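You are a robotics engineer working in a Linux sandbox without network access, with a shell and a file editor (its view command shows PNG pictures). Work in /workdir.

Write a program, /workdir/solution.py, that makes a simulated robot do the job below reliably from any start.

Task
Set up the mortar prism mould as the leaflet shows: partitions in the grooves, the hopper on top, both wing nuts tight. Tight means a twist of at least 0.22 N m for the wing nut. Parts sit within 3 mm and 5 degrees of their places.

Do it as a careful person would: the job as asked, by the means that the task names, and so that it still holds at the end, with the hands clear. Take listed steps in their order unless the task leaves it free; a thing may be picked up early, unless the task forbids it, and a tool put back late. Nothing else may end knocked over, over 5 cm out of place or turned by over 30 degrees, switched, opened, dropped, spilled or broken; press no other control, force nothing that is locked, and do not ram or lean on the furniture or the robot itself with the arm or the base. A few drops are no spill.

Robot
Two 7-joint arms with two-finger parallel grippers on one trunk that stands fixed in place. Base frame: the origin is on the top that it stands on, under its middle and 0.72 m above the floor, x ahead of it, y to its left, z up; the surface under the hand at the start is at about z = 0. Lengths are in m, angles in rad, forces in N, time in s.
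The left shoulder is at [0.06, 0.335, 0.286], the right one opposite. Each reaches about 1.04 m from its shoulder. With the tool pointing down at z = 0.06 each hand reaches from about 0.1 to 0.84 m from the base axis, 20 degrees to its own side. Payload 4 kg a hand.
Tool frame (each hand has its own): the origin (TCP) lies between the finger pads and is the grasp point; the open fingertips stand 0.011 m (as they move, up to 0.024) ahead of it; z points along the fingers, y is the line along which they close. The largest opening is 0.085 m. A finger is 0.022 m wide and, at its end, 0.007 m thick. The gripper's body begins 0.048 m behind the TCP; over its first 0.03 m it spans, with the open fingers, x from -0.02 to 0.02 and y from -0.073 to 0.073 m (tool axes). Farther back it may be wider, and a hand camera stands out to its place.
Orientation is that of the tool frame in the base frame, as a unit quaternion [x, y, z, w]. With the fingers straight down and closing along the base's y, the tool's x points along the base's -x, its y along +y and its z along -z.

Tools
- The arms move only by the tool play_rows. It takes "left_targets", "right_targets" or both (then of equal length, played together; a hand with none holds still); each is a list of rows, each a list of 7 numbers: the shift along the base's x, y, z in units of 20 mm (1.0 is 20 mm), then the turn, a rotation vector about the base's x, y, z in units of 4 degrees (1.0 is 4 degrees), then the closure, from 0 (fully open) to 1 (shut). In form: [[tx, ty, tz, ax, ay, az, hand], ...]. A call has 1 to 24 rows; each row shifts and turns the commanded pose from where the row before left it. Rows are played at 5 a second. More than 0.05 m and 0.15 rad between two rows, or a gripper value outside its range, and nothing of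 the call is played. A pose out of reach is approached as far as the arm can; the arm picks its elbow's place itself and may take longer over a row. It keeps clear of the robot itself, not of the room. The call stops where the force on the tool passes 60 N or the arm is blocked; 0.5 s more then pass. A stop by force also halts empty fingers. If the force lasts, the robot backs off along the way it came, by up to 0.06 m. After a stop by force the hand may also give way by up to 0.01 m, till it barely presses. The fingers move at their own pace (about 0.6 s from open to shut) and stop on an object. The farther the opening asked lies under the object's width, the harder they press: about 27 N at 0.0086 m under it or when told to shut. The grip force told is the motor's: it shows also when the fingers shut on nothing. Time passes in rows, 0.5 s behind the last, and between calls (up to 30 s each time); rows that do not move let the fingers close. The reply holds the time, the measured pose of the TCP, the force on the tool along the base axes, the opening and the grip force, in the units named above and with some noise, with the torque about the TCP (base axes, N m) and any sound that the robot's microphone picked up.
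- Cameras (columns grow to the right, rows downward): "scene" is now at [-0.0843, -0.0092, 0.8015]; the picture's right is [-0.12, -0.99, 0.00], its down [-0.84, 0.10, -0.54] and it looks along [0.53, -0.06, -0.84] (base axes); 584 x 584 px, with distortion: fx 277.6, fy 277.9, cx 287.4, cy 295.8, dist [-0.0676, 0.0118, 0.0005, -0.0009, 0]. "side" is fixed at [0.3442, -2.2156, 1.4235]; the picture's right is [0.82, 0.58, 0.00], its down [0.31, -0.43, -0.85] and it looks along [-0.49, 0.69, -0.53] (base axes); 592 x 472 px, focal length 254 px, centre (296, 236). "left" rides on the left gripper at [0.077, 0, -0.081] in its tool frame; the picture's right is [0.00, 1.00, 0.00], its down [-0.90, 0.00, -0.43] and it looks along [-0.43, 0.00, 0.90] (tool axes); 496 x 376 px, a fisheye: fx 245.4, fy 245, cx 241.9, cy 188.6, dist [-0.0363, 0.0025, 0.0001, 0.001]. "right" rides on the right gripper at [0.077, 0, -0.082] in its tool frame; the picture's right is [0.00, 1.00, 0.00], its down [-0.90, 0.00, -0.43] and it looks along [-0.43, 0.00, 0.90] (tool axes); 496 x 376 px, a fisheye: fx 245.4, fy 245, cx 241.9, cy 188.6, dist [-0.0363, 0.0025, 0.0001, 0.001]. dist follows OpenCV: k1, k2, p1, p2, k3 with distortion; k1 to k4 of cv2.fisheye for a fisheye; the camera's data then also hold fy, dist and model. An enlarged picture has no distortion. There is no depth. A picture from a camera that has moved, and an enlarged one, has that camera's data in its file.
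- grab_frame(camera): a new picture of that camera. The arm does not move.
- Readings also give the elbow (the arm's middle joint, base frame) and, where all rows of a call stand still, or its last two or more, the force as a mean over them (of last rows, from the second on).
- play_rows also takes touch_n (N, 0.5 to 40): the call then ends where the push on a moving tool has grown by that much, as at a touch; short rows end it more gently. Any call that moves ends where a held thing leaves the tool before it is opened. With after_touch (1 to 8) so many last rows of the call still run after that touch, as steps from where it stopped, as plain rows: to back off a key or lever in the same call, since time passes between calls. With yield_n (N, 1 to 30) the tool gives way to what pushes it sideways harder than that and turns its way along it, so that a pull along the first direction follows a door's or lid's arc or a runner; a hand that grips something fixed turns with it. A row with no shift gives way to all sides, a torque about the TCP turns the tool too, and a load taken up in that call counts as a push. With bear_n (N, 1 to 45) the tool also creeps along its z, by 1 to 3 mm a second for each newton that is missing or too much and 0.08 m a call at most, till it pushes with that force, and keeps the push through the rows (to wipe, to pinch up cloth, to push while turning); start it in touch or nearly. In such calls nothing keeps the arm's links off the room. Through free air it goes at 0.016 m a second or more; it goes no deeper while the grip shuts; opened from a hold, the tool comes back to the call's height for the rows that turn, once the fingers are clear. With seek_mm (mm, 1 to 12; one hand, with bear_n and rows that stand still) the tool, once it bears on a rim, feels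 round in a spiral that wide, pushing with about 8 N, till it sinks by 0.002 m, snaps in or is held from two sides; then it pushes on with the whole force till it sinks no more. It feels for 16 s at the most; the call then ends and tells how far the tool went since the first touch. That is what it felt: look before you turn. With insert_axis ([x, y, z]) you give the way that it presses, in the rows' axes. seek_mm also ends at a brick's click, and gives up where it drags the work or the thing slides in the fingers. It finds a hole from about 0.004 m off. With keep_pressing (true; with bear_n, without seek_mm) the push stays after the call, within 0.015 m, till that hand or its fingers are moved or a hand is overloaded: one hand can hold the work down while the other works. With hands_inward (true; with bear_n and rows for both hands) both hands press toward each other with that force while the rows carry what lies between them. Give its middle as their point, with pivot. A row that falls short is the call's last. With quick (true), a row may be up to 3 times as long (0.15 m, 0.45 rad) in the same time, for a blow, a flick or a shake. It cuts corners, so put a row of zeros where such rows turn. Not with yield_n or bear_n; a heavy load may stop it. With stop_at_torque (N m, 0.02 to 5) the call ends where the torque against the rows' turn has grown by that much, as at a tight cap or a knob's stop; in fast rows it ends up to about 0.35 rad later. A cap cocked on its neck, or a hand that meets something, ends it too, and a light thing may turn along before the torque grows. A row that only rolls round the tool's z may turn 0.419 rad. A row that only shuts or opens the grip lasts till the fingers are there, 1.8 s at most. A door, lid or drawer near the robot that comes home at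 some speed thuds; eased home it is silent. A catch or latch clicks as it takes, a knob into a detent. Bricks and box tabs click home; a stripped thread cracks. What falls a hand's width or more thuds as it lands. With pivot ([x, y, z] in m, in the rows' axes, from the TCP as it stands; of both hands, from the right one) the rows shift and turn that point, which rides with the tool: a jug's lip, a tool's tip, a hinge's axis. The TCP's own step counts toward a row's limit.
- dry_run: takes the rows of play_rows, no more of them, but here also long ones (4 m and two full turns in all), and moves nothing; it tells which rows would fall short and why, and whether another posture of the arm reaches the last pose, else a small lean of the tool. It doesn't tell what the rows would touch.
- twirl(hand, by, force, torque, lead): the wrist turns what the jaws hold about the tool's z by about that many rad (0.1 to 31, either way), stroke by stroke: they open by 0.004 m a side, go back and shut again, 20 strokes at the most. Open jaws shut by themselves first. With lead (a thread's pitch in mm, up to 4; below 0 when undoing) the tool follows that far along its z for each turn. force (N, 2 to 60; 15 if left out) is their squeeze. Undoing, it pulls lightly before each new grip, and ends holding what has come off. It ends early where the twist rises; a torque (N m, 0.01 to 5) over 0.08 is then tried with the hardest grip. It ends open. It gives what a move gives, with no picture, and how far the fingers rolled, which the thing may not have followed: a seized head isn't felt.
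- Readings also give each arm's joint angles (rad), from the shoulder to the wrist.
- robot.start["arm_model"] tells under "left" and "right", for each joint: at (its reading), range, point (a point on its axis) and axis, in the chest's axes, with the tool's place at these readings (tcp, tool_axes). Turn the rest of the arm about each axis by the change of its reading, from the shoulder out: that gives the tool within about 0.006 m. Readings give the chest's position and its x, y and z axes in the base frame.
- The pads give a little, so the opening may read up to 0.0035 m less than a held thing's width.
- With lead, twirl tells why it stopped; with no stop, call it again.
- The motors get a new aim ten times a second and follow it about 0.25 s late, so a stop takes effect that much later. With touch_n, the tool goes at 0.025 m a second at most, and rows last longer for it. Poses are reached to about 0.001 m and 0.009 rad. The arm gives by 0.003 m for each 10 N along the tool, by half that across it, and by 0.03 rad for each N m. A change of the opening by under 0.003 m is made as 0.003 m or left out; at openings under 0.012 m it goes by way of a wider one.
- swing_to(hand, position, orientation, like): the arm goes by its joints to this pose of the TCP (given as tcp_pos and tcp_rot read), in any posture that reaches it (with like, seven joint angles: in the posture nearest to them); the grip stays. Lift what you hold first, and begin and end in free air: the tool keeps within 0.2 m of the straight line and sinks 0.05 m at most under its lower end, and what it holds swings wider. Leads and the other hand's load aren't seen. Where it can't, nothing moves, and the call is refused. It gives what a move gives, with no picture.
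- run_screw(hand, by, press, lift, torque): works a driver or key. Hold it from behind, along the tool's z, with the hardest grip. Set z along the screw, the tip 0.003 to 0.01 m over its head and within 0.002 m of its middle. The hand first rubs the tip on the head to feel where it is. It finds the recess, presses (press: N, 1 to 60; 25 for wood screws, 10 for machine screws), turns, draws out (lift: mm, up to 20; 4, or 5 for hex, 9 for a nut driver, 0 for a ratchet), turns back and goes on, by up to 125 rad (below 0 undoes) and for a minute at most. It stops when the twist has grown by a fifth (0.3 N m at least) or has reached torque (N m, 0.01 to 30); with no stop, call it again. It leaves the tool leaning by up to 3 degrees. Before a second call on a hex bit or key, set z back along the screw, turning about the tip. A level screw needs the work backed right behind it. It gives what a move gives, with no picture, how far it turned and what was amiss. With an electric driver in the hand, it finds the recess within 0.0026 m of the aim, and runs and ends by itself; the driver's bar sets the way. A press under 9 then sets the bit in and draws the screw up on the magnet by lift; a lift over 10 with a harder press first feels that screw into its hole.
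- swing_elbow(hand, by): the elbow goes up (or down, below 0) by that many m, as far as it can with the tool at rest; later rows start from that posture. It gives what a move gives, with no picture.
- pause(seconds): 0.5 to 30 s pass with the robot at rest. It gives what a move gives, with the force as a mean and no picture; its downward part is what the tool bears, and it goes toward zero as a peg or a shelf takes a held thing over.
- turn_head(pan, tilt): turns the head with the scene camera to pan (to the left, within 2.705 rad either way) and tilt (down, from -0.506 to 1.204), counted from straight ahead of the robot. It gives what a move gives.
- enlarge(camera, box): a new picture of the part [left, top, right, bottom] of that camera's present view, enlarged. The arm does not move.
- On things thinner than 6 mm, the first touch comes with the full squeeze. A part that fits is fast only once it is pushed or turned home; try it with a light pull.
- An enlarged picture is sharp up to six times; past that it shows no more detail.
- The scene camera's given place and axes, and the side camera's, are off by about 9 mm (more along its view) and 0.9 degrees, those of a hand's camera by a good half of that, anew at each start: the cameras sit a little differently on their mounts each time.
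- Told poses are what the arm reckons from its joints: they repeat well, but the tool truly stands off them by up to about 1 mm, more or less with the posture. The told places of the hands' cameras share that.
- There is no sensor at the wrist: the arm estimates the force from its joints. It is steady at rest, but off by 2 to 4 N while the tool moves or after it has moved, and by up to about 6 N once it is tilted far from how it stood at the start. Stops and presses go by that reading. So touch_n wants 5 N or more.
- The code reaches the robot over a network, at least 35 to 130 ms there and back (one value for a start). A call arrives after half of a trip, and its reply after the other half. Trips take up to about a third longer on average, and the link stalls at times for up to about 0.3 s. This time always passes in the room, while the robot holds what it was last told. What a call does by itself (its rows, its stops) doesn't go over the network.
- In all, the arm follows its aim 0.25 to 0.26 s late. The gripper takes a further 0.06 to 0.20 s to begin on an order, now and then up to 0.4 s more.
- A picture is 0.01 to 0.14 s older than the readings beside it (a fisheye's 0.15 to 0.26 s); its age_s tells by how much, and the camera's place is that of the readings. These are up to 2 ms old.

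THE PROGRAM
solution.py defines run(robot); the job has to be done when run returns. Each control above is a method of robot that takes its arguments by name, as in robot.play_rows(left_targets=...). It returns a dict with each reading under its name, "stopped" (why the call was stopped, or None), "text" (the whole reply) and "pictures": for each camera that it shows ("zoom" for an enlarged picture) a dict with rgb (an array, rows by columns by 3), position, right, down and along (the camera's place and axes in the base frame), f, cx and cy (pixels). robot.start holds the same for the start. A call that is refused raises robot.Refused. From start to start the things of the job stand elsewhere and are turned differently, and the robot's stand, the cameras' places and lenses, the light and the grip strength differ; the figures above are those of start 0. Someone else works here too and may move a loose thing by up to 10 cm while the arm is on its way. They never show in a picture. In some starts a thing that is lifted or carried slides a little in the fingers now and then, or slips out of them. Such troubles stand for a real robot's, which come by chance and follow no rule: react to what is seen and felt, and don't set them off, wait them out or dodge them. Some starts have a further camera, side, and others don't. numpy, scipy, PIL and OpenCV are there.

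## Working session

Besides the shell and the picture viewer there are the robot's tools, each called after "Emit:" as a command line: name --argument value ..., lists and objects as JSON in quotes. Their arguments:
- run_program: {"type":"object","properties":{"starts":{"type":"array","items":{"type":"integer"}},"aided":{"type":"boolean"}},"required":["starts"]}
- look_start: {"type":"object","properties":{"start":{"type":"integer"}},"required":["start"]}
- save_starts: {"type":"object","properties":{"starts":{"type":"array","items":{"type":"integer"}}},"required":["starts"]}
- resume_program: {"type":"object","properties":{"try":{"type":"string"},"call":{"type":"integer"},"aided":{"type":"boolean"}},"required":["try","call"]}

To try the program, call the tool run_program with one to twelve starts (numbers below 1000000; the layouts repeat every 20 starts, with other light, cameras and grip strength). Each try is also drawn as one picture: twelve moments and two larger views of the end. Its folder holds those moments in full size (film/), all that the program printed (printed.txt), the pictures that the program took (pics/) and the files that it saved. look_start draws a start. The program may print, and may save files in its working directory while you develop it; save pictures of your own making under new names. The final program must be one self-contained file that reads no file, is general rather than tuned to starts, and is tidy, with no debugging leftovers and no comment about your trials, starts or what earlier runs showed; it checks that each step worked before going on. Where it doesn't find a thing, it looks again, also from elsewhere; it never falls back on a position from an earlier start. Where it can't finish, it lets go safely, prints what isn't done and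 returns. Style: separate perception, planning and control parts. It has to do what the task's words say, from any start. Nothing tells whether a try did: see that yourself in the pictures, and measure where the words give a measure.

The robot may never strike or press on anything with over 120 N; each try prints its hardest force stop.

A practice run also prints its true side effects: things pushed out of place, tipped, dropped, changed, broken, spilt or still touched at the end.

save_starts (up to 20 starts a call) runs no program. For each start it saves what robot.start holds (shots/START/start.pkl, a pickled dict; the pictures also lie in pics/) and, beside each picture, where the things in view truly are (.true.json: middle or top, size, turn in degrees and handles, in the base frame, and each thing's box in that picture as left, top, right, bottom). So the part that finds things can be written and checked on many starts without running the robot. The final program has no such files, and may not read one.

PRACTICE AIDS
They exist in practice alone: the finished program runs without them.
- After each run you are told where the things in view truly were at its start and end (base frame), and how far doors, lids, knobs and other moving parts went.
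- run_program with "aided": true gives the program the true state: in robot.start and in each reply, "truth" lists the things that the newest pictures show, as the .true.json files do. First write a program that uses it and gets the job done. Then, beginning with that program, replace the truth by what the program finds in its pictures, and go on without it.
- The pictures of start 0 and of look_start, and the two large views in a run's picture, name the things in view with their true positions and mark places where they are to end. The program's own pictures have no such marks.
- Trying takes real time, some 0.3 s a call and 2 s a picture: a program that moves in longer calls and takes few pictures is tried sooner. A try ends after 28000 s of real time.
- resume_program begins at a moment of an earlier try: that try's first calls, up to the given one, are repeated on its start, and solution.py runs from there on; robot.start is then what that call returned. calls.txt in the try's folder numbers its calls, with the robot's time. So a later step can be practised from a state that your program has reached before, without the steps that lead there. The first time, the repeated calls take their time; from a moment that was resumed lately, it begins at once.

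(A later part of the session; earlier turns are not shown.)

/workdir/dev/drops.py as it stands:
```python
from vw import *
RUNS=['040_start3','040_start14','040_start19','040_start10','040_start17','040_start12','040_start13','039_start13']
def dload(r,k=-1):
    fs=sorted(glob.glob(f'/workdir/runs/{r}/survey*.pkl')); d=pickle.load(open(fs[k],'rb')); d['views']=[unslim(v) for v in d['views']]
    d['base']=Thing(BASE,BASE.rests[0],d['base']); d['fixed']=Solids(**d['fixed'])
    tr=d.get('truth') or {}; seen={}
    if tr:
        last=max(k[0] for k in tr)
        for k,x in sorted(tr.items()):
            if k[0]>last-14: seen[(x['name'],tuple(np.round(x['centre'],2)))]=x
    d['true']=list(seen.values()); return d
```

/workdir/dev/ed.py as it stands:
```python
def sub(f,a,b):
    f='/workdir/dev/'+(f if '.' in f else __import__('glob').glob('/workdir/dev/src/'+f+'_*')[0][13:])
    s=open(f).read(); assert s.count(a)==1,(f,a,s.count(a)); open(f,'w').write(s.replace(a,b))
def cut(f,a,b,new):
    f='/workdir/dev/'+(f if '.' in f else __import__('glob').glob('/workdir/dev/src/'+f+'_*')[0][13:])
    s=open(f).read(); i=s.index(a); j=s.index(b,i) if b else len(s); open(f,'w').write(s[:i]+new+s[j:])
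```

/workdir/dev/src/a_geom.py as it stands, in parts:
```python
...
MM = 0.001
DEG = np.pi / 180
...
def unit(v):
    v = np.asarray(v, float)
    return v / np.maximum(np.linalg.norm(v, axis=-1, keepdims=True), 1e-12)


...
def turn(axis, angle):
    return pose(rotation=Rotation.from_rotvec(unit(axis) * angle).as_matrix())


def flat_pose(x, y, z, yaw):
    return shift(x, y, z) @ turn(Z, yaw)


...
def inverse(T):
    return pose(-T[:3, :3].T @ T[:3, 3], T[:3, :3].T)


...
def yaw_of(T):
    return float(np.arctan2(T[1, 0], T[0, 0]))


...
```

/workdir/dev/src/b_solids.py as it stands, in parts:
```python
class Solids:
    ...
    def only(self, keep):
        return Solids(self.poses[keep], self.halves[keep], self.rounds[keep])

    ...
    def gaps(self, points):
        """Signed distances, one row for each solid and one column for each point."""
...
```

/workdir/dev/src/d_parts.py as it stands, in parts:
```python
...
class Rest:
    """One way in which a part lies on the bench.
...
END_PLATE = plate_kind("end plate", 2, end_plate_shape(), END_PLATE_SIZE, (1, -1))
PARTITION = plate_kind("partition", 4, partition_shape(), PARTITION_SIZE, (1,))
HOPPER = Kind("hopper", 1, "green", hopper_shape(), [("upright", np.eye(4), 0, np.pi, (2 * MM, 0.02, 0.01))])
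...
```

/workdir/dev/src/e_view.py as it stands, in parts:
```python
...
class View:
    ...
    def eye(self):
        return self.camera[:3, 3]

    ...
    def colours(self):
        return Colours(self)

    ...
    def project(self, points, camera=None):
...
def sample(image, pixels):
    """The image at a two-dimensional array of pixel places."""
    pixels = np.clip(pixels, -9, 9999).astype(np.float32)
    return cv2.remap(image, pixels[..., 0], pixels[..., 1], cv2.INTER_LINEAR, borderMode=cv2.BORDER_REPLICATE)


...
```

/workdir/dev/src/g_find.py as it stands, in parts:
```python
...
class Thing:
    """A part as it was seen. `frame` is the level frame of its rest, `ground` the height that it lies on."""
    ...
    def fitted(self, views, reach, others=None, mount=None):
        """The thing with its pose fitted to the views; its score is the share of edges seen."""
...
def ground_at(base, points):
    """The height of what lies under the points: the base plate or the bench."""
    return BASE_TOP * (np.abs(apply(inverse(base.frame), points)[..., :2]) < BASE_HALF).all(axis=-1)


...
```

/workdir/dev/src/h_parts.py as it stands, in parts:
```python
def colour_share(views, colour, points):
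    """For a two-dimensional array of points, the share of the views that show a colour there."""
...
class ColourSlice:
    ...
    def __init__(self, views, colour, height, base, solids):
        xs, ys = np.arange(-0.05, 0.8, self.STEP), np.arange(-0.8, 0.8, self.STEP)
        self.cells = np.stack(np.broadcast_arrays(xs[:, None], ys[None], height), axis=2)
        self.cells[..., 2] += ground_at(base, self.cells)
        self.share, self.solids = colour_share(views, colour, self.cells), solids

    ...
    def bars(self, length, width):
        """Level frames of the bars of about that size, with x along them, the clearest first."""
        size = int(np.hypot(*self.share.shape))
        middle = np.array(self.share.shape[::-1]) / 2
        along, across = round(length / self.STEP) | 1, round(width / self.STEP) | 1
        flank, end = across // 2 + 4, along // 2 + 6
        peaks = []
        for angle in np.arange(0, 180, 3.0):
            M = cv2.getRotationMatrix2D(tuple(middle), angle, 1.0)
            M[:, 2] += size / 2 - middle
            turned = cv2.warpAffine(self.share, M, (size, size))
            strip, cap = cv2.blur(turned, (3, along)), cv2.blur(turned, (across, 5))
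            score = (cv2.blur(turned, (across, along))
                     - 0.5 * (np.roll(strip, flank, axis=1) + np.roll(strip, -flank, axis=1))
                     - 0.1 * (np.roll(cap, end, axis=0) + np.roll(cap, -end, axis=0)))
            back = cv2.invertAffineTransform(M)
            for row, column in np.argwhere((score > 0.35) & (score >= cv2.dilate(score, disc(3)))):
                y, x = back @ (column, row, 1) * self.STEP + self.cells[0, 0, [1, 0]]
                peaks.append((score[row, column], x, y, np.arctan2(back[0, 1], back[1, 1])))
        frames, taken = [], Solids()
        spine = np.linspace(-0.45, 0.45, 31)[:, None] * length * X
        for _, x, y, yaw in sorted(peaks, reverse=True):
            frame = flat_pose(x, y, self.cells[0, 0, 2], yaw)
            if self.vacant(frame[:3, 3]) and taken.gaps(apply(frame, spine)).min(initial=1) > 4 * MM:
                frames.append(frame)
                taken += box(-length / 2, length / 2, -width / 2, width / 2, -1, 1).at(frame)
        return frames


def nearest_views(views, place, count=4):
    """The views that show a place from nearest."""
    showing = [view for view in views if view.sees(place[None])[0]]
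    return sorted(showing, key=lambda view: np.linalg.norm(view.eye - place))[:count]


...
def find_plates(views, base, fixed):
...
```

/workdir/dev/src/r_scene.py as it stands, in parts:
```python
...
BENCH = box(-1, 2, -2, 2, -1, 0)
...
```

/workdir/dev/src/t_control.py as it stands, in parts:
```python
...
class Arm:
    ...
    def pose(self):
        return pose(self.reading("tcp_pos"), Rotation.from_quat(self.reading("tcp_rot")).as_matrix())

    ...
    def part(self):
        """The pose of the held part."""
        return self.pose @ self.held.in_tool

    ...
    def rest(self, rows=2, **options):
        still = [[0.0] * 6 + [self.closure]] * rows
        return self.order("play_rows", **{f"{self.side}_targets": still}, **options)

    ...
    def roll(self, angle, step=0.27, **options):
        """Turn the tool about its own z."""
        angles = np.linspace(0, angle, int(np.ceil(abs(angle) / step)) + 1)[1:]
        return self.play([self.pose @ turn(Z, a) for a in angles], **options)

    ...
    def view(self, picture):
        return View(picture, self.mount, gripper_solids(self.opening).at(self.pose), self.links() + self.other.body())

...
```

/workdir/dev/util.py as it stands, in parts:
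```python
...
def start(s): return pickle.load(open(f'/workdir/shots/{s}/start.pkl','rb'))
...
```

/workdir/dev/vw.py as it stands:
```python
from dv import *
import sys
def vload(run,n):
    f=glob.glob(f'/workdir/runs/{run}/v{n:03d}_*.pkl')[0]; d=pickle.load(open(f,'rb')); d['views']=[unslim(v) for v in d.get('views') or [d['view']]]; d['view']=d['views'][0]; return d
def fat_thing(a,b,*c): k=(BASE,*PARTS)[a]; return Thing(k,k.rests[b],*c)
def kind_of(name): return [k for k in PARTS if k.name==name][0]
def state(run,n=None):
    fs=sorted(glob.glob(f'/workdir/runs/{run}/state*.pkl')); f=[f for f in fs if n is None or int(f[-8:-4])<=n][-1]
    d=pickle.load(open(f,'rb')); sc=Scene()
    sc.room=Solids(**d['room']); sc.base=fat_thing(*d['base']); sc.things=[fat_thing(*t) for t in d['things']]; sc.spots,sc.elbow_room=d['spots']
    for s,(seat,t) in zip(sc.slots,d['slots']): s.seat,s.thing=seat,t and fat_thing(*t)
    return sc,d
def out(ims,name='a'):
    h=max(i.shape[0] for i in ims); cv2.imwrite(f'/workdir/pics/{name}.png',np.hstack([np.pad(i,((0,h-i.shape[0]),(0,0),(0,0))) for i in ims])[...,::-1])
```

View /workdir/pics/a.png

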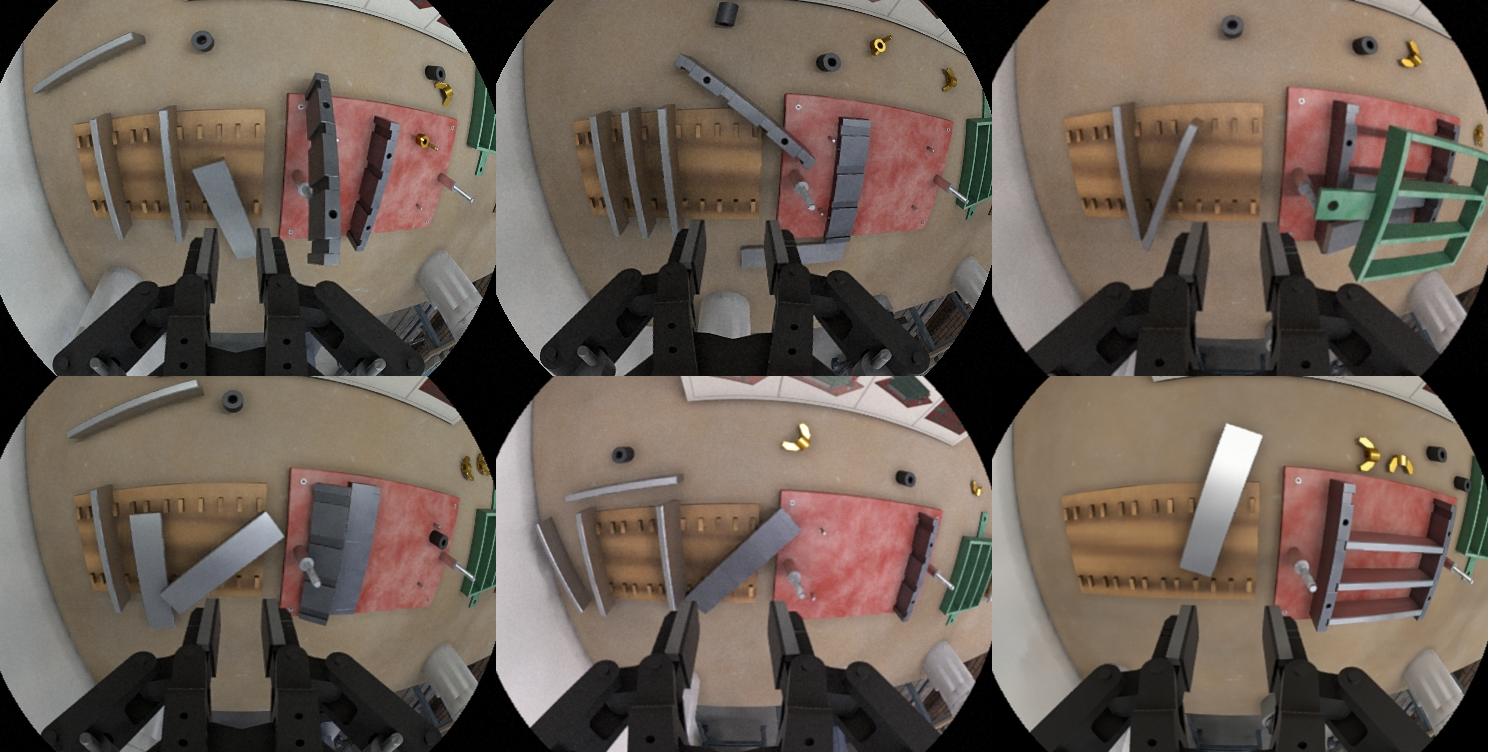

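```bash
cd /workdir/dev; cat src/f_colour.py src/e_view.py; sed -n 70,160p src/b_solids.py; cat t4.py
```

```text
class Colours:
    """A picture's pixels sorted by material. Colours are judged against the bench top's own."""

    def __init__(self, view):
        red, green, blue = np.moveaxis(np.log(view.smooth + 12), 2, 0)
        reddish, yellowish = red - green, green - blue
        bench = self.surely_bench(reddish + yellowish, (np.abs(reddish - yellowish) < 0.15) & (green > 4))
        reddish, yellowish, light = (c - np.median(c[bench]) for c in (reddish, yellowish, green))
        warm = reddish + yellowish
        self.bench = (np.abs(warm) < 0.13) & (np.abs(reddish - yellowish) < 0.11) & (np.abs(light + 0.1) < 0.5)
        self.pale = (warm < -0.13) & (reddish > -0.25) & (light > -0.45)
        self.steel = (warm < -0.13) & (reddish > -0.3)
        self.red = reddish - yellowish > 0.22
        self.green = (reddish - yellowish < -0.2) & (reddish < -0.25)
        self.gold = (yellowish > 0.3) & (yellowish - reddish > 0.25) & ~self.green
        self.black = ((light < -0.8) | self.steel & (light < 0)) & ~self.green & ~self.red & ~self.gold

    @staticmethod
    def surely_bench(warmth, dull):
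        """Of the dull colours that fill much of the picture, the bench top's is the warmest."""
        counts, edges = np.histogram(warmth[dull], np.arange(0.1, 0.56, 0.01))
        counts = ndimage.gaussian_filter1d(counts.astype(float), 2.5, mode="nearest")
        peaks = np.flatnonzero((counts[1:-1] > counts[:-2]) & (counts[1:-1] >= counts[2:])) + 1
        peaks = peaks[counts[peaks] > 0.25 * counts[peaks].max(initial=0)]
        bench = dull & (np.abs(warmth - (edges[peaks[-1]] if len(peaks) else 0.3)) < 0.06)
        return bench | (bench.sum() < 50)


# ======================================================================
# Perception: pictures, and fitting a shape's edges to them
# ======================================================================


class Mount:
    """How a camera truly sits, as a correction to its told pose."""

    def __init__(self):
        self.error = np.eye(4)


class View:
    """One picture with its camera. `blinds` (solids) and `arms` (spheres) are the robot in it."""

    def __init__(self, picture, mount, blinds=None, arms=None):
        self.rgb = np.asarray(picture["rgb"])
        self.height, self.width = self.rgb.shape[:2]
        axes = np.array([picture["right"], picture["down"], picture["along"]]).T
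        self.told = pose(picture["position"], Rotation.from_matrix(axes).as_matrix())
        self.mount = mount
        self.blinds, self.arms = blinds or Solids(), arms or Spheres()
        self.f = np.array([picture["f"], picture.get("fy", picture["f"])])
        self.centre = np.array([picture["cx"], picture["cy"]])
        self.model, self.dist = picture.get("model"), picture.get("dist")
        if self.model is None:
            self.centre = self.centre - 0.5
        self.smooth = cv2.GaussianBlur(self.rgb.astype(np.float32), (0, 0), 0.7)
        self.tone = np.log(self.smooth + 25)

    @property
    def camera(self):
        return self.told @ self.mount.error

    @property
    def eye(self):
        return self.camera[:3, 3]

    def colours(self):
        return Colours(self)

    def clear(self):
        """The pixels that show the room and not the robot."""
        hidden = silhouette(self.project(self.blinds.corners()), (self.height, self.width))
        away = np.linalg.norm(self.arms.centres - self.eye, axis=1)
        ahead = (self.arms.centres - self.eye) @ self.camera[:3, 2]
        for pixel, radius, reach, depth in zip(self.project(self.arms.centres), self.arms.radii, away, ahead):
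            if depth > 0.3 * reach:
                size = self.f[0] * radius / reach * (reach / depth) ** (0.5 if self.model == "fisheye" else 1.5)
                cv2.circle(hidden, (int(pixel[0]), int(pixel[1])), int(size), 1, -1)
        hidden = cv2.dilate(hidden, disc(int(0.025 * self.f[0])))
        return self.inside(np.moveaxis(np.indices(hidden.shape)[::-1], 0, 2)) & (hidden == 0)

    def project(self, points, camera=None):
        p = apply(inverse(self.camera if camera is None else camera), points)
        if self.model == "fisheye":
            radius = np.maximum(np.hypot(p[..., 0], p[..., 1]), 1e-9)
            angle = np.arctan2(radius, p[..., 2])
            bent = angle * np.polyval([*self.dist[::-1], 1], angle ** 2)
            flat = p[..., :2] * np.where(angle < 1.6, bent / radius, 1e4)[..., None]
        else:
            flat = p[..., :2] / np.maximum(p[..., 2:], 1e-4)
            if self.model == "radial":
                square = np.minimum((flat ** 2).sum(-1, keepdims=True), 3.0)
                flat = flat * (1 + square * (self.dist[0] + square * self.dist[1]))
        return self.centre + self.f * flat

    def locate(self, pixel, height):
        """The point at that height which shows at the pixel."""
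        wanted = (np.asarray(pixel, float) - self.centre) / self.f
        flat = wanted.copy()
        for _ in range(12):
            shown = (self.project(np.r_[flat, 1.0], np.eye(4)) - self.centre) / self.f
            flat += (wanted - shown) * (1 + flat @ flat * (self.model == "fisheye")) ** 0.7
        ray = self.camera[:3, :3] @ np.r_[flat, 1.0]
        return self.eye + ray * (height - self.eye[2]) / min(ray[2], -0.05)

    def inside(self, pixels, border=2):
        inside = ((pixels > border) & (pixels < (self.width - 1 - border, self.height - 1 - border))).all(-1)
        if self.model == "fisheye":
            inside &= np.linalg.norm(pixels - self.centre, axis=-1) < 0.97 * self.f[0]
        return inside

    def sees(self, points, others=None):
        """Which of the points are in the picture and not hidden."""
        seen = self.inside(self.project(points))
        screens = self.blinds if others is None else self.blinds + others
        seen[seen] = ~screens.hide(points[seen], self.eye)
        return seen


def disc(radius):
    return cv2.getStructuringElement(cv2.MORPH_ELLIPSE, (2 * radius + 1,) * 2)


def silhouette(pieces, size):
    """A mask of the convex pieces, each given by the pixels of its corners."""
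    mask = np.zeros(size, np.uint8)
    for corners in (np.clip(pieces, -4000, 4000) * 8).astype(np.int32):
        cv2.fillConvexPoly(mask, cv2.convexHull(corners), 1, shift=3)
    return mask


def sample(image, pixels):
    """The image at a two-dimensional array of pixel places."""
    pixels = np.clip(pixels, -9, 9999).astype(np.float32)
    return cv2.remap(image, pixels[..., 0], pixels[..., 1], cv2.INTER_LINEAR, borderMode=cv2.BORDER_REPLICATE)


class EdgeProfiles:
    """The picture's edge strength across each visible edge point of a shape."""

    STEPS = np.arange(-20, 21)

    def __init__(self, view, shape, T, reach, others):
        rows = shape.edges(apply(inverse(T), view.eye))
        screens = shape.solids.grown(-0.3 * MM).at(T) + others.grown(0.5 * MM)
        rows = rows[view.sees(apply(T, rows[:, :3]), screens)]
        self.points, tangents, self.outward, spread = np.split(rows[:, :12], 4, axis=1)
        self.weights = rows[:, 12]
        self.view, self.count = view, len(rows)
        if not self.count:
            return
        placed = apply(T, self.points)
        self.pixels = view.project(placed)
        along = unit(view.project(apply(T, self.points + 0.1 * MM * tangents)) - self.pixels)
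        self.normals = along[:, ::-1] * (1, -1)
        self.scale = view.f[0] / np.maximum(apply(inverse(view.camera), placed)[:, 2], 0.02)
        stride = np.maximum(reach * self.scale / 14, 0.5)
        self.offsets = stride[:, None] * self.STEPS
        across = self.pixels[:, None] + self.offsets[..., None] * self.normals[:, None]
        span = np.maximum(stride, 1.0)[:, None, None] * self.normals[:, None]

        def contrast(at):
            slope = sum(sample(view.tone, at + span + side * along[:, None])
                        - sample(view.tone, at - span + side * along[:, None]) for side in (-1.5, 0, 1.5)) / 3
            return np.sqrt((slope ** 2).mean(axis=2))

        apart = (view.project(apply(T, self.points + spread)) - self.pixels)[:, None]
        strength = np.sqrt(contrast(across + apart) * contrast(across - apart)) if spread.any() else contrast(across)
        before, after = np.roll(strength, 1, axis=1), np.roll(strength, -1, axis=1)
        peak = (strength > before) & (strength >= after) & view.inside(across)
        peak[:, [0, -1]] = False
        bend = np.minimum(before - 2 * strength + after, -1e-6)
        self.offsets = self.offsets + peak * stride[:, None] * 0.5 * (before - after) / bend
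        self.peaks = peak * strength ** 2 / (strength ** 2 + 0.07 ** 2) * (0.5 + 0.5 * np.minimum(strength / 0.4, 1))

    def shifts(self, T, swell, camera=None):
        """How far, in pixels, each edge point moves across its edge under another pose."""
        points = apply(T, self.points + swell * self.outward)
        return ((self.view.project(points, camera) - self.pixels) * self.normals).sum(1)


class Fit:
    """A fitted pose, the share of its edges that the pictures show, and its uncertainty."""

    def __init__(self, T, support=0.0, count=0, sigma=np.full(6, np.inf)):
        self.pose, self.support, self.count, self.sigma = T, support, count, sigma


def fit_shape(views, shape, guess, sigma, reach, others=None, mount=None, prior=None):
    """Fit a shape's pose, and a camera's mount if given, to the edges in the views.

    The pose may leave `prior` (the guess by default) by about `sigma`: three shifts and three
    turns in its own frame. Edges are sought as far as `reach` from their guessed places. Bevels
    and glare make a thing look a little thinner or thicker, so that swell is fitted too.
    """
    others = Solids() if others is None else others
    prior = guess if prior is None else prior
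    sigma = np.array([*sigma, *([5 * MM] * 3 + [0.7 * DEG] * 3 if mount else []), 0.3 * MM])
    poses = [inverse(prior) @ guess] + ([mount.error] if mount else [])
    x = np.concatenate([np.r_[T[:3, 3], Rotation.from_matrix(T[:3, :3]).as_rotvec()] for T in poses] + [[0.0]])

    def shifts(profiles, x):
        T = prior @ small_motion(x)
        error = small_motion(x[6:]) if mount else None
        return np.concatenate([p.shifts(T, x[-1], p.view.told @ error if p.view.mount is mount else None)
                               for p in profiles])

    for window in (reach, max(reach / 2.5, 0.6 * MM), 0.5 * MM):
        profiles = [EdgeProfiles(v, shape, prior @ small_motion(x), window, others) for v in views]
        profiles = [p for p in profiles if p.count]
        if not profiles:
            return Fit(guess)
        now = shifts(profiles, x)
        J = np.stack([(shifts(profiles, x + step) - now) / 1e-5 for step in 1e-5 * np.eye(len(x))], axis=1)
        offsets, peaks, scale, weights = (np.concatenate([getattr(p, name) for p in profiles])
                                          for name in ("offsets", "peaks", "scale", "weights"))
        offsets = offsets - now[:, None]
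        noise = np.hypot(0.5, 0.15 * MM * scale)
        change = np.zeros(len(x))
        for width in np.geomspace(0.7 * window, 0.25 * window, 8):
            spread = np.hypot(noise, width * scale)
            likely = peaks * np.exp(-0.5 * ((offsets - (J @ change)[:, None]) / spread[:, None]) ** 2)
            total = likely.sum(1)
            target = (likely * offsets).sum(1) / np.maximum(total, 1e-9)
            trust = weights * total / (total + 0.15) / spread ** 2 / 4
            normal = (J.T * trust) @ J + np.diag(sigma ** -2.0)
            change = np.linalg.solve(normal, J.T @ (trust * target) - x / sigma ** 2)
        x = x + change
        if mount:
            mount.error = small_motion(x[6:])
    close = np.abs(offsets - (J @ change)[:, None]) < 2.2 * noise[:, None]
    support = np.average(np.minimum((peaks * close).max(1) / 0.4, 1), weights=weights)
    return Fit(prior @ small_motion(x), float(support), len(weights), np.sqrt(np.diag(np.linalg.inv(normal)))[:6])
def box(x0, x1, y0, y1, z0, z1):
    low, high = np.sort([[x0, y0, z0], [x1, y1, z1]], axis=0)
    return Solids([pose((low + high) / 2)], [(high - low) / 2], [False])


def cylinder(x, y, radius, z0, z1):
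    return Solids([shift(x, y, (z0 + z1) / 2)], [(radius, radius, abs(z1 - z0) / 2)], [True])


def union(solids):
    return sum(solids, Solids())


class Shape:
    """A rigid thing: its solids, and the edges by which it is seen.

    An edge point is a row of place, tangent, outward direction, spread and weight.
    A bevel shows as two lines, which lie by the spread to either side of its points.
    """

    def __init__(self, solids):
        self.solids, self.rows, self.shafts = solids, np.empty((0, 13)), []

    @property
    def points(self):
        return self.rows[:, :3]

    @staticmethod
    def _rows(points, tangents, outward, weight, spread=0):
        vectors = [np.broadcast_to(v, points.shape) for v in (points, tangents, outward, spread)]
        return np.hstack([*vectors, np.full((len(points), 1), weight)])

    def line(self, a, b, step=3 * MM, weight=1.0, outward=0, spread=0):
        a, b = np.array(a, float), np.array(b, float)
        n = max(3, round(np.linalg.norm(b - a) / step))
        points = a + np.linspace(1, n, n)[:, None] / (n + 1) * (b - a)
        self.rows = np.vstack([self.rows, self._rows(points, unit(b - a), outward, weight, spread)])

    def outline(self, corners, step=3 * MM, weight=1.0):
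        """A level polygon, anticlockwise round the material."""
        for a, b in zip(corners, corners[1:] + corners[:1]):
            self.line(a, b, step, weight, np.cross(unit(np.subtract(b, a)), Z))

    def rectangle(self, x0, x1, y0, y1, z, step=3 * MM, weight=1.0):
        self.outline([(x0, y0, z), (x1, y0, z), (x1, y1, z), (x0, y1, z)], step, weight)

    def circle(self, x, y, radius, z, n=16, weight=1.0, facing=1):
        a = np.arange(n) * 2 * np.pi / n
        out = np.stack([np.cos(a), np.sin(a), 0 * a], axis=1)
        ring = self._rows((x, y, z) + radius * out, np.cross(Z, out), facing * out, weight)
        self.rows = np.vstack([self.rows, ring])

    def hole(self, x, y, radius, z, n=16, weight=1.0):
        self.circle(x, y, radius, z, n, weight, facing=-1)

    def shaft(self, x, y, radius, z0, z1, n=8, weight=1.0):
        """The two outlines of an upright cylinder, which depend on the viewpoint."""
        self.shafts.append((np.array([x, y, 0.0]), radius, np.linspace(z0, z1, n + 2)[1:-1], weight))

    def edges(self, eye):
        """The edge points for an eye in the shape's own frame."""
        rows = [self.rows]
        for foot, radius, heights, weight in self.shafts:
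            away = np.hypot(*(eye - foot)[:2])
            if away > 1.5 * radius:
                bearing = np.arctan2(eye[1] - foot[1], eye[0] - foot[0])
                for a in bearing + np.array([-1, 1]) * np.arccos(radius / away):
                    out = np.array([np.cos(a), np.sin(a), 0])
                    rows.append(self._rows(foot + radius * out + heights[:, None] * Z, Z, out, weight))
        return np.vstack(rows)


class Group:
    """Several shapes that are fitted as one rigid thing."""

    def __init__(self, members):
        self.members = members
        self.solids = union(shape.solids.at(T) for shape, T in members)
        self.points = np.vstack([apply(T, shape.points) for shape, T in members])

    def edges(self, eye):
        placed = []
        for shape, T in self.members:
            rows = shape.edges(apply(inverse(T), eye))
            vectors = rows[:, 3:12].reshape(-1, 3) @ T[:3, :3].T
            placed.append(np.hstack([apply(T, rows[:, :3]), vectors.reshape(-1, 9), rows[:, 12:]]))
        return np.vstack(placed)
from dv import *
import sys
def err(t,tr):
    g=min(tr,key=lambda x:np.hypot(*(np.array(x['centre'][:2])-t.place[:2])))
    e=(t.place-g['centre']+(0,0,.014*(t.kind is HOPPER)))*1000; ok=t.kind.name in g['name'] and np.hypot(*e[:2])<12
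    yaw=wrap(yaw_of(t.frame)-(g['yaw']+90*(t.kind is END_PLATE))*DEG,np.pi*(1+(t.kind is END_PLATE)))/DEG
    return ok,g,e,yaw
for s in map(int,sys.argv[1:] or range(20)):
    d=survey(s); vs=d['views'][2:]; tr=[t for t in d['truth'] if t['name'] not in('leaflet','steel roller')]
    base=Thing(BASE,BASE.rests[0],d['base'])
    t0=time.time(); room=BenchMap(vs).room(); fixed=room+base.solids; t1=time.time()
    ps=find_plates(vs,base,fixed); t2=time.time(); others=fixed+union(p.solids for p in ps if p.score>.6)
    for k in (HOPPER,SLEEVE,NUT): ps+=find_coloured(vs,k,base,others)
    out=[]
    for p in ps:
        ok,g,e,yaw=err(p,tr)
        if not ok and p.score<.5 or ok and p.kind in (END_PLATE,PARTITION) and p.score>.65 and abs(yaw)<2: continue
        out.append(('%s%s%.0f'%(p.kind.name[0],p.rest.name[0],100*p.score))+(' %.0f'%np.abs(e).max() if ok else ' BAD(%.2f,%.2f)'%tuple(p.place[:2]))+(' y%.0f'%yaw if ok and p.kind in(END_PLATE,PARTITION) and abs(yaw)>1.5 else ''))
    miss=[g['name'] for g in tr if not any(err(p,tr)[0] and err(p,tr)[1] is g for p in ps)]
    print(s,'%.0f %.0f'%(t2-t1,time.time()-t2),'|'.join(out),'MISS' if miss else '',*miss,flush=True)
```

```bash
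cd /workdir/dev; export OMP_NUM_THREADS=1; cat > /tmp/x.py <<'EOF'
from drops import *
ims=[]
for r in ['040_start3','040_start19','040_start10','040_start17','040_start12','040_start13']:
    d=dload(r); b=d['base'].place; tgt=b+(0,0.12,0)
    v=min(d['views'],key=lambda v:np.linalg.norm(v.project(tgt[None])[0]-v.centre))
    im=(v.rgb*0.6).astype(np.uint8); im[v.colours.steel&v.clear]=(0,255,255); im[~v.clear]//=3; ims.append(im)
    ps=find_plates(d['views'],d['base'],d['fixed'])
    print(r,' | '.join('%s%s %.3f %.3f %.3f y%.0f s%.2f'%(p.kind.name[0],p.rest.name[0],*p.place,yaw_of(p.frame)/DEG,p.score) for p in ps if p.score>.35))
cv2.imwrite('/workdir/pics/a.png',np.vstack([np.hstack(ims[:3]),np.hstack(ims[3:])])[...,::-1])
EOF
python3 - < /tmp/x.py
```

```text
040_start3 pu 0.288 0.186 0.024 y-0 s0.86 | pu 0.288 0.273 0.026 y0 s0.79 | eu 0.274 -0.063 0.030 y-3 s0.77 | pu 0.442 0.302 0.017 y-79 s0.90 | pu 0.277 -0.723 0.016 y0 s0.46 | pf 0.229 0.119 0.020 y-162 s0.83 | pf 0.385 -0.701 -0.006 y0 s0.37
040_start19 pu 0.338 0.432 0.024 y-0 s0.90 | pu 0.338 0.388 0.024 y0 s0.92 | pu 0.338 0.476 0.024 y-0 s0.88 | eu 0.417 0.299 0.023 y51 s0.66 | pu 0.325 -0.521 0.017 y0 s0.47 | eu 0.219 0.223 0.030 y92 s0.41 | pf 0.197 0.219 0.004 y-88 s0.87 | pf 0.459 -0.497 -0.004 y1 s0.38 | pf 0.266 -0.678 0.007 y-90 s0.52 | pf 0.630 -0.463 -0.002 y1 s0.55
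040_start10 pu 0.339 0.229 0.025 y-0 s0.81 | pu 0.308 -0.753 0.021 y2 s0.41 | pu 0.360 -0.702 0.034 y-180 s0.43 | pf 0.477 -0.682 0.013 y-1 s0.52 | ef 0.645 -0.665 0.001 y178 s0.45
040_start17 pu 0.339 0.323 0.024 y-0 s0.82 | pu 0.510 0.281 0.019 y-80 s0.83 | pu 0.327 -0.674 0.014 y0 s0.48 | eu 0.516 -0.714 0.025 y-90 s0.40 | pf 0.315 0.183 0.018 y-53 s0.68 | pf 0.272 -0.576 -0.000 y-1 s0.36 | pf 0.483 -0.633 0.012 y-178 s0.52 | pf 0.300 0.270 0.020 y-1 s0.74 | ef 0.630 -0.610 0.005 y178 s0.48
040_start12 pu 0.338 0.418 0.023 y-0 s0.84 | pu 0.333 0.496 0.017 y-163 s0.71 | pu 0.445 0.360 0.012 y-87 s0.80 | pu 0.337 0.295 0.023 y1 s0.77 | eu 0.390 -0.742 0.004 y90 s0.37 | pu 0.551 0.177 0.002 y-90 s0.39 | pu 0.632 -0.792 0.022 y-9 s0.44 | ef 0.335 0.202 0.021 y-45 s0.72
040_start13 pu 0.323 -0.720 0.018 y-0 s0.40 | pf 0.392 0.123 0.019 y-19 s0.82 | pf 0.428 -0.688 0.008 y-0 s0.44
```

View /workdir/pics/a.png

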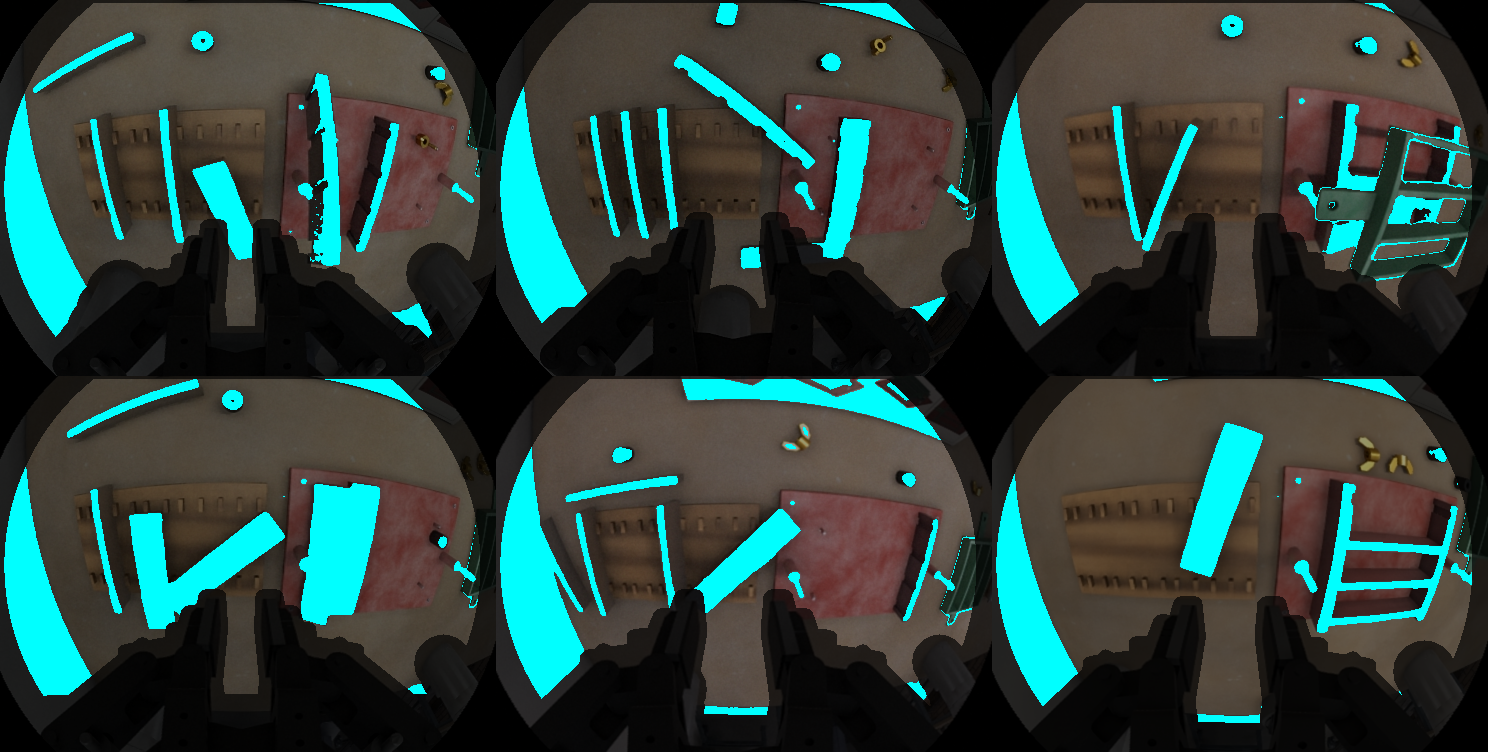

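```bash
cd /workdir/dev; export OMP_NUM_THREADS=1; cat > /tmp/e.py <<'EOF'
from ed import *
open('src/i_askew.py','w').write('''

# ======================================================================
# Perception: parts that have fallen and lie askew
# ======================================================================


class ColourField:
    """For one view, how far points show outside the patches of a colour (below 0: inside)."""

    def __init__(self, view, colour):
        mask = getattr(view.colours, colour)
        outside, inside = (ndimage.distance_transform_edt(~(m & view.clear)) for m in (mask, ~mask))
        self.view, self.layers = view, np.dstack([outside - inside, view.clear]).astype(np.float32)

    def at(self, poses, points):
        """For each pose and each point that it carries: that distance in m, and whether the point shows."""
        placed = points @ poses[:, :3, :3].transpose(0, 2, 1) + poses[:, None, :3, 3]
        pixels, shows = np.moveaxis(sample(self.layers, self.view.project(placed)), 2, 0)
        return pixels * np.linalg.norm(poses[:, None, :3, 3] - self.view.eye, axis=2) / self.view.f[0], shows


def plate_match(fields, kind, poses, blur):
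    """How well a plate at each pose explains the patches of steel: 1 at best.

    Only the faces that mirror the ceiling look like steel; the others take the colour of what they stand on.
    """
    half, normals = np.abs(kind.shape.points).max(axis=0), np.array([Y, Z, -Y, -Z])
    corners = normals + np.roll(normals, -1, axis=0)
    points = half * np.concatenate([corners[:, None] + np.linspace(-0.9, 0.9, 6)[:, None] * X,
                                    normals[:, None] + np.array([-1, 1, -0.8, -0.3, 0.3, 0.8])[:, None] * X], axis=1)
    faces = normals @ poses[:, :3, :3].transpose(0, 2, 1)
    gain, total = 0, 0
    for field in fields:
        sight = unit(field.view.eye - poses[:, None, :3, 3])
        facing = (faces * sight).sum(axis=2)
        bright = (facing > 0.1) & (2 * facing * faces[..., 2] - sight[..., 2] > 0.1)
        off, shows = (a.reshape(len(poses), 4, -1) for a in field.at(poses, points.reshape(-1, 3)))
        weights = np.repeat(np.dstack([bright ^ np.roll(bright, -1, axis=1), 2 * bright, bright]), (6, 2, 4), axis=2) * shows
        off[..., 8:] = np.maximum(off[..., 8:], 0)
        gain += (weights * (np.exp(-0.5 * (off / blur) ** 2) - 0.5 * (off > 2 * blur))).sum(axis=(1, 2))
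        total += weights.sum(axis=(1, 2))
    return gain / np.maximum(total, 8 * len(fields))


def hopper_match(fields, kind, poses, blur):
    """The share of a hopper at each pose that shows within the patches of its colour."""
    votes = [field.at(poses, kind.spheres.centres[::6]) for field in fields]
    gain = sum(shows * np.exp(-0.5 * (np.maximum(off, 0) / blur) ** 2) for off, shows in votes)
    return gain.mean(axis=1) / np.maximum(sum(shows for _, shows in votes).mean(axis=1), 0.4 * len(fields))


def climb(match, start, spread):
    """The pose near `start` that matches best, and its match. `spread` is for the shifts in the base's axes and the turns in its own."""
    random, middle, spread = np.random.default_rng(0), np.zeros(6), np.diag(spread)
    for blur in np.geomspace(6 * MM, 1.5 * MM, 8):
        steps = middle + random.standard_normal((160, 6)) @ spread
        poses = np.tile(start, (len(steps), 1, 1))
        poses[:, :3, 3] += steps[:, :3]
        poses[:, :3, :3] = start[:3, :3] @ Rotation.from_rotvec(steps[:, 3:]).as_matrix()
        scores = match(poses, blur)
        best = steps[np.argsort(-scores)[:20]]
        middle = best.mean(axis=0)
        spread = np.linalg.cholesky(np.cov(best.T) + 0.15 * spread.T @ spread).T
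    return scores.max(), poses[scores.argmax()]


def askew(kind, part, score=0.0):
    """The thing for a part at any pose."""
    frame = flat_pose(*part[:3, 3], yaw_of(part))
    rest = Rest("askew", kind.shape, inverse(frame) @ part, part[2, 3], 2 * np.pi, (4 * MM, 0.12, 0.04))
    return Thing(kind, rest, frame, score)


def fit_askew(views, kind, starts, spread, others):
    """The part that shows near one of the starts, in whatever way it lies."""
    fields = [ColourField(view, kind.colour or "steel") for view in views]

    def match(poses, blur):
        placed = kind.spheres.centres[::9] @ poses[:, :3, :3].transpose(0, 2, 1) + poses[:, None, :3, 3]
        sunk = np.minimum(near.gaps(placed.reshape(-1, 3)).min(axis=0).reshape(len(poses), -1), 0).mean(axis=1)
        return (hopper_match if kind is HOPPER else plate_match)(fields, kind, poses, blur) + sunk / (2 * MM)

    near = BENCH + others.only(others.gaps(starts[0][None, :3, 3])[:, 0] < 0.15)
    peaks = sorted((climb(match, start, spread) for start in starts), key=lambda peak: -peak[0])
    fits = [askew(kind, part @ S).fitted(views, 0.005, others) for score, part in peaks[:4] if score > peaks[0][0] - 0.15
            for S in (np.eye(4), turn(Z, np.pi))[:1 + (kind is END_PLATE)]]
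    fits = [askew(kind, fit.pose, (fit.score + match(fit.pose[None], 2 * MM)[0]) / 2) for fit in fits]
    return max(fits, key=lambda fit: fit.score)
''')
sub('h','frame = flat_pose(x, y, self.cells[0, 0, 2], yaw)','frame = flat_pose(x, y, self.cells[0, 0, 2] + ground_at(self.base, (x, y, 0)), yaw)')
sub('h','self.share, self.solids = colour_share(views, colour, self.cells), solids','self.share, self.base, self.solids = colour_share(views, colour, self.cells), base, solids')
EOF
python3 - < /tmp/e.py; cat > /tmp/x.py <<'EOF'
from drops import *
def att(T): return 'y%.0f p%.0f r%.0f'%(yaw_of(T)/DEG,np.arcsin(T[2,0])/DEG,np.arctan2(T[2,1],T[2,2])/DEG)
for r in RUNS[:7]:
    d=dload(r); print('==',r)
    for x in d['true']:
        if 'plate' not in x['name'] or not x.get('tilt') and x['centre'][2] in (.025,.032,.02): continue
        kind=END_PLATE if 'end' in x['name'] else PARTITION; c=np.array(x['centre'])
        vs=nearest_views(d['views'],c,5); t0=time.time()
        yaw=(x['yaw']+90*(kind is END_PLATE)+3)*DEG
        starts=[flat_pose(c[0]+.006,c[1]-.005,0.025,yaw)@turn(X,a*np.pi/8) for a in range(8)]
        o=''
        for k in (PARTITION,END_PLATE):
            f=fit_askew(vs,k,starts,[.012,.012,.015,.15,.1,.1],d['fixed']); o+=' | %s %s %s s%.2f'%(k.name[0],((f.place-c)*1e3).round(),att(f.pose),f.score)
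        print(kind.name[0],c,'y%.0f t%d'%(yaw/DEG-3,x['tilt']),o,'%.1fs'%(time.time()-t0))
EOF
python3 - < /tmp/x.py
```

```text
== 040_start3
p [0.229 0.119 0.019] y-163 t87  | p [-0. -0.  1.] y-162 p-9 r93 s0.73 | e [-7. -2. -3.] y18 p9 r-91 s0.62 2.3s
e [0.327 0.033 0.086] y-6 t40  | p [-11. -10. -16.] y-3 p-24 r152 s0.37 | e [-22. -16. -10.] y-173 p15 r-159 s0.20 1.7s
== 040_start14
p [0.176 0.029 0.005] y-83 t90  | p [-1. -0. -3.] y-83 p-0 r89 s0.80 | e [  1. -14.  -2.] y-82 p2 r94 s0.28 2.5s
== 040_start19
p [0.197 0.218 0.005] y92 t90  | p [-1.  1. -3.] y92 p1 r90 s0.75 | e [ 1. -1.  4.] y94 p-8 r87 s0.48 2.2s
e [0.417 0.297 0.028] y52 t6  | p [-3. -4. -3.] y52 p-4 r-3 s0.59 | e [ 0.  1. -2.] y52 p-5 r-4 s0.80 2.3s
e [0.321 0.163 0.019] y248 t90  | p [21. 47. 21.] y-125 p4 r151 s0.27 | e [-12.  19.  25.] y40 p3 r-66 s0.14 2.2s
== 040_start10
p [0.323 0.183 0.034] y-26 t0  | p [ 0. -1. -2.] y-26 p-0 r2 s0.70 | e [-5.  3. -1.] y-26 p0 r2 s0.51 2.3s
p [ 0.275 -0.076  0.039] y-89 t90  | p [ 29. -28.  30.] y-93 p-1 r158 s0.51 | e [ 24. -12.  20.] y-97 p-7 r154 s0.44 2.4s
p [ 0.322 -0.09   0.041] y82 t102  | p [-16.   5.   1.] y88 p6 r30 s0.55 | e [-4. -7. 24.] y-93 p3 r-155 s0.44 2.5s
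== 040_start17
p [0.316 0.183 0.019] y-52 t91  | p [-2.  1. -1.] y-53 p-6 r91 s0.65 | e [-5.  5. -2.] y127 p6 r-92 s0.61 2.7s
p [0.3   0.27  0.019] y179 t82  | p [ 0. -0.  1.] y179 p0 r80 s0.69 | e [-8.  0. -2.] y-1 p0 r-79 s0.57 2.5s
e [0.333 0.014 0.019] y179 t90  | p [ 7. -1.  4.] y179 p0 r87 s0.67 | e [ 1. -1.  3.] y-1 p0 r-86 s0.71 2.4s
e [0.329 0.057 0.028] y0 t60  | p [ 8. -2. -2.] y-1 p1 r85 s0.63 | e [ 1. -2. -3.] y179 p-0 r-80 s0.63 2.3s
== 040_start12
p [0.338 0.291 0.025] y0 t19  | p [-0. -3. -1.] y-0 p-1 r156 s0.71 | e [-6. -2. -3.] y-180 p0 r-159 s0.57 2.3s
e [0.336 0.204 0.021] y-25 t88  | p [ 4. -7.  0.] y-45 p-1 r92 s0.65 | e [-1. -2. -1.] y135 p1 r-92 s0.66 2.3s
== 040_start13
p [0.391 0.123 0.019] y161 t90  | p [ 1. -0. -0.] y161 p0 r89 s0.74 | e [ 7. -2. -3.] y-19 p0 r-89 s0.59 2.4s
```

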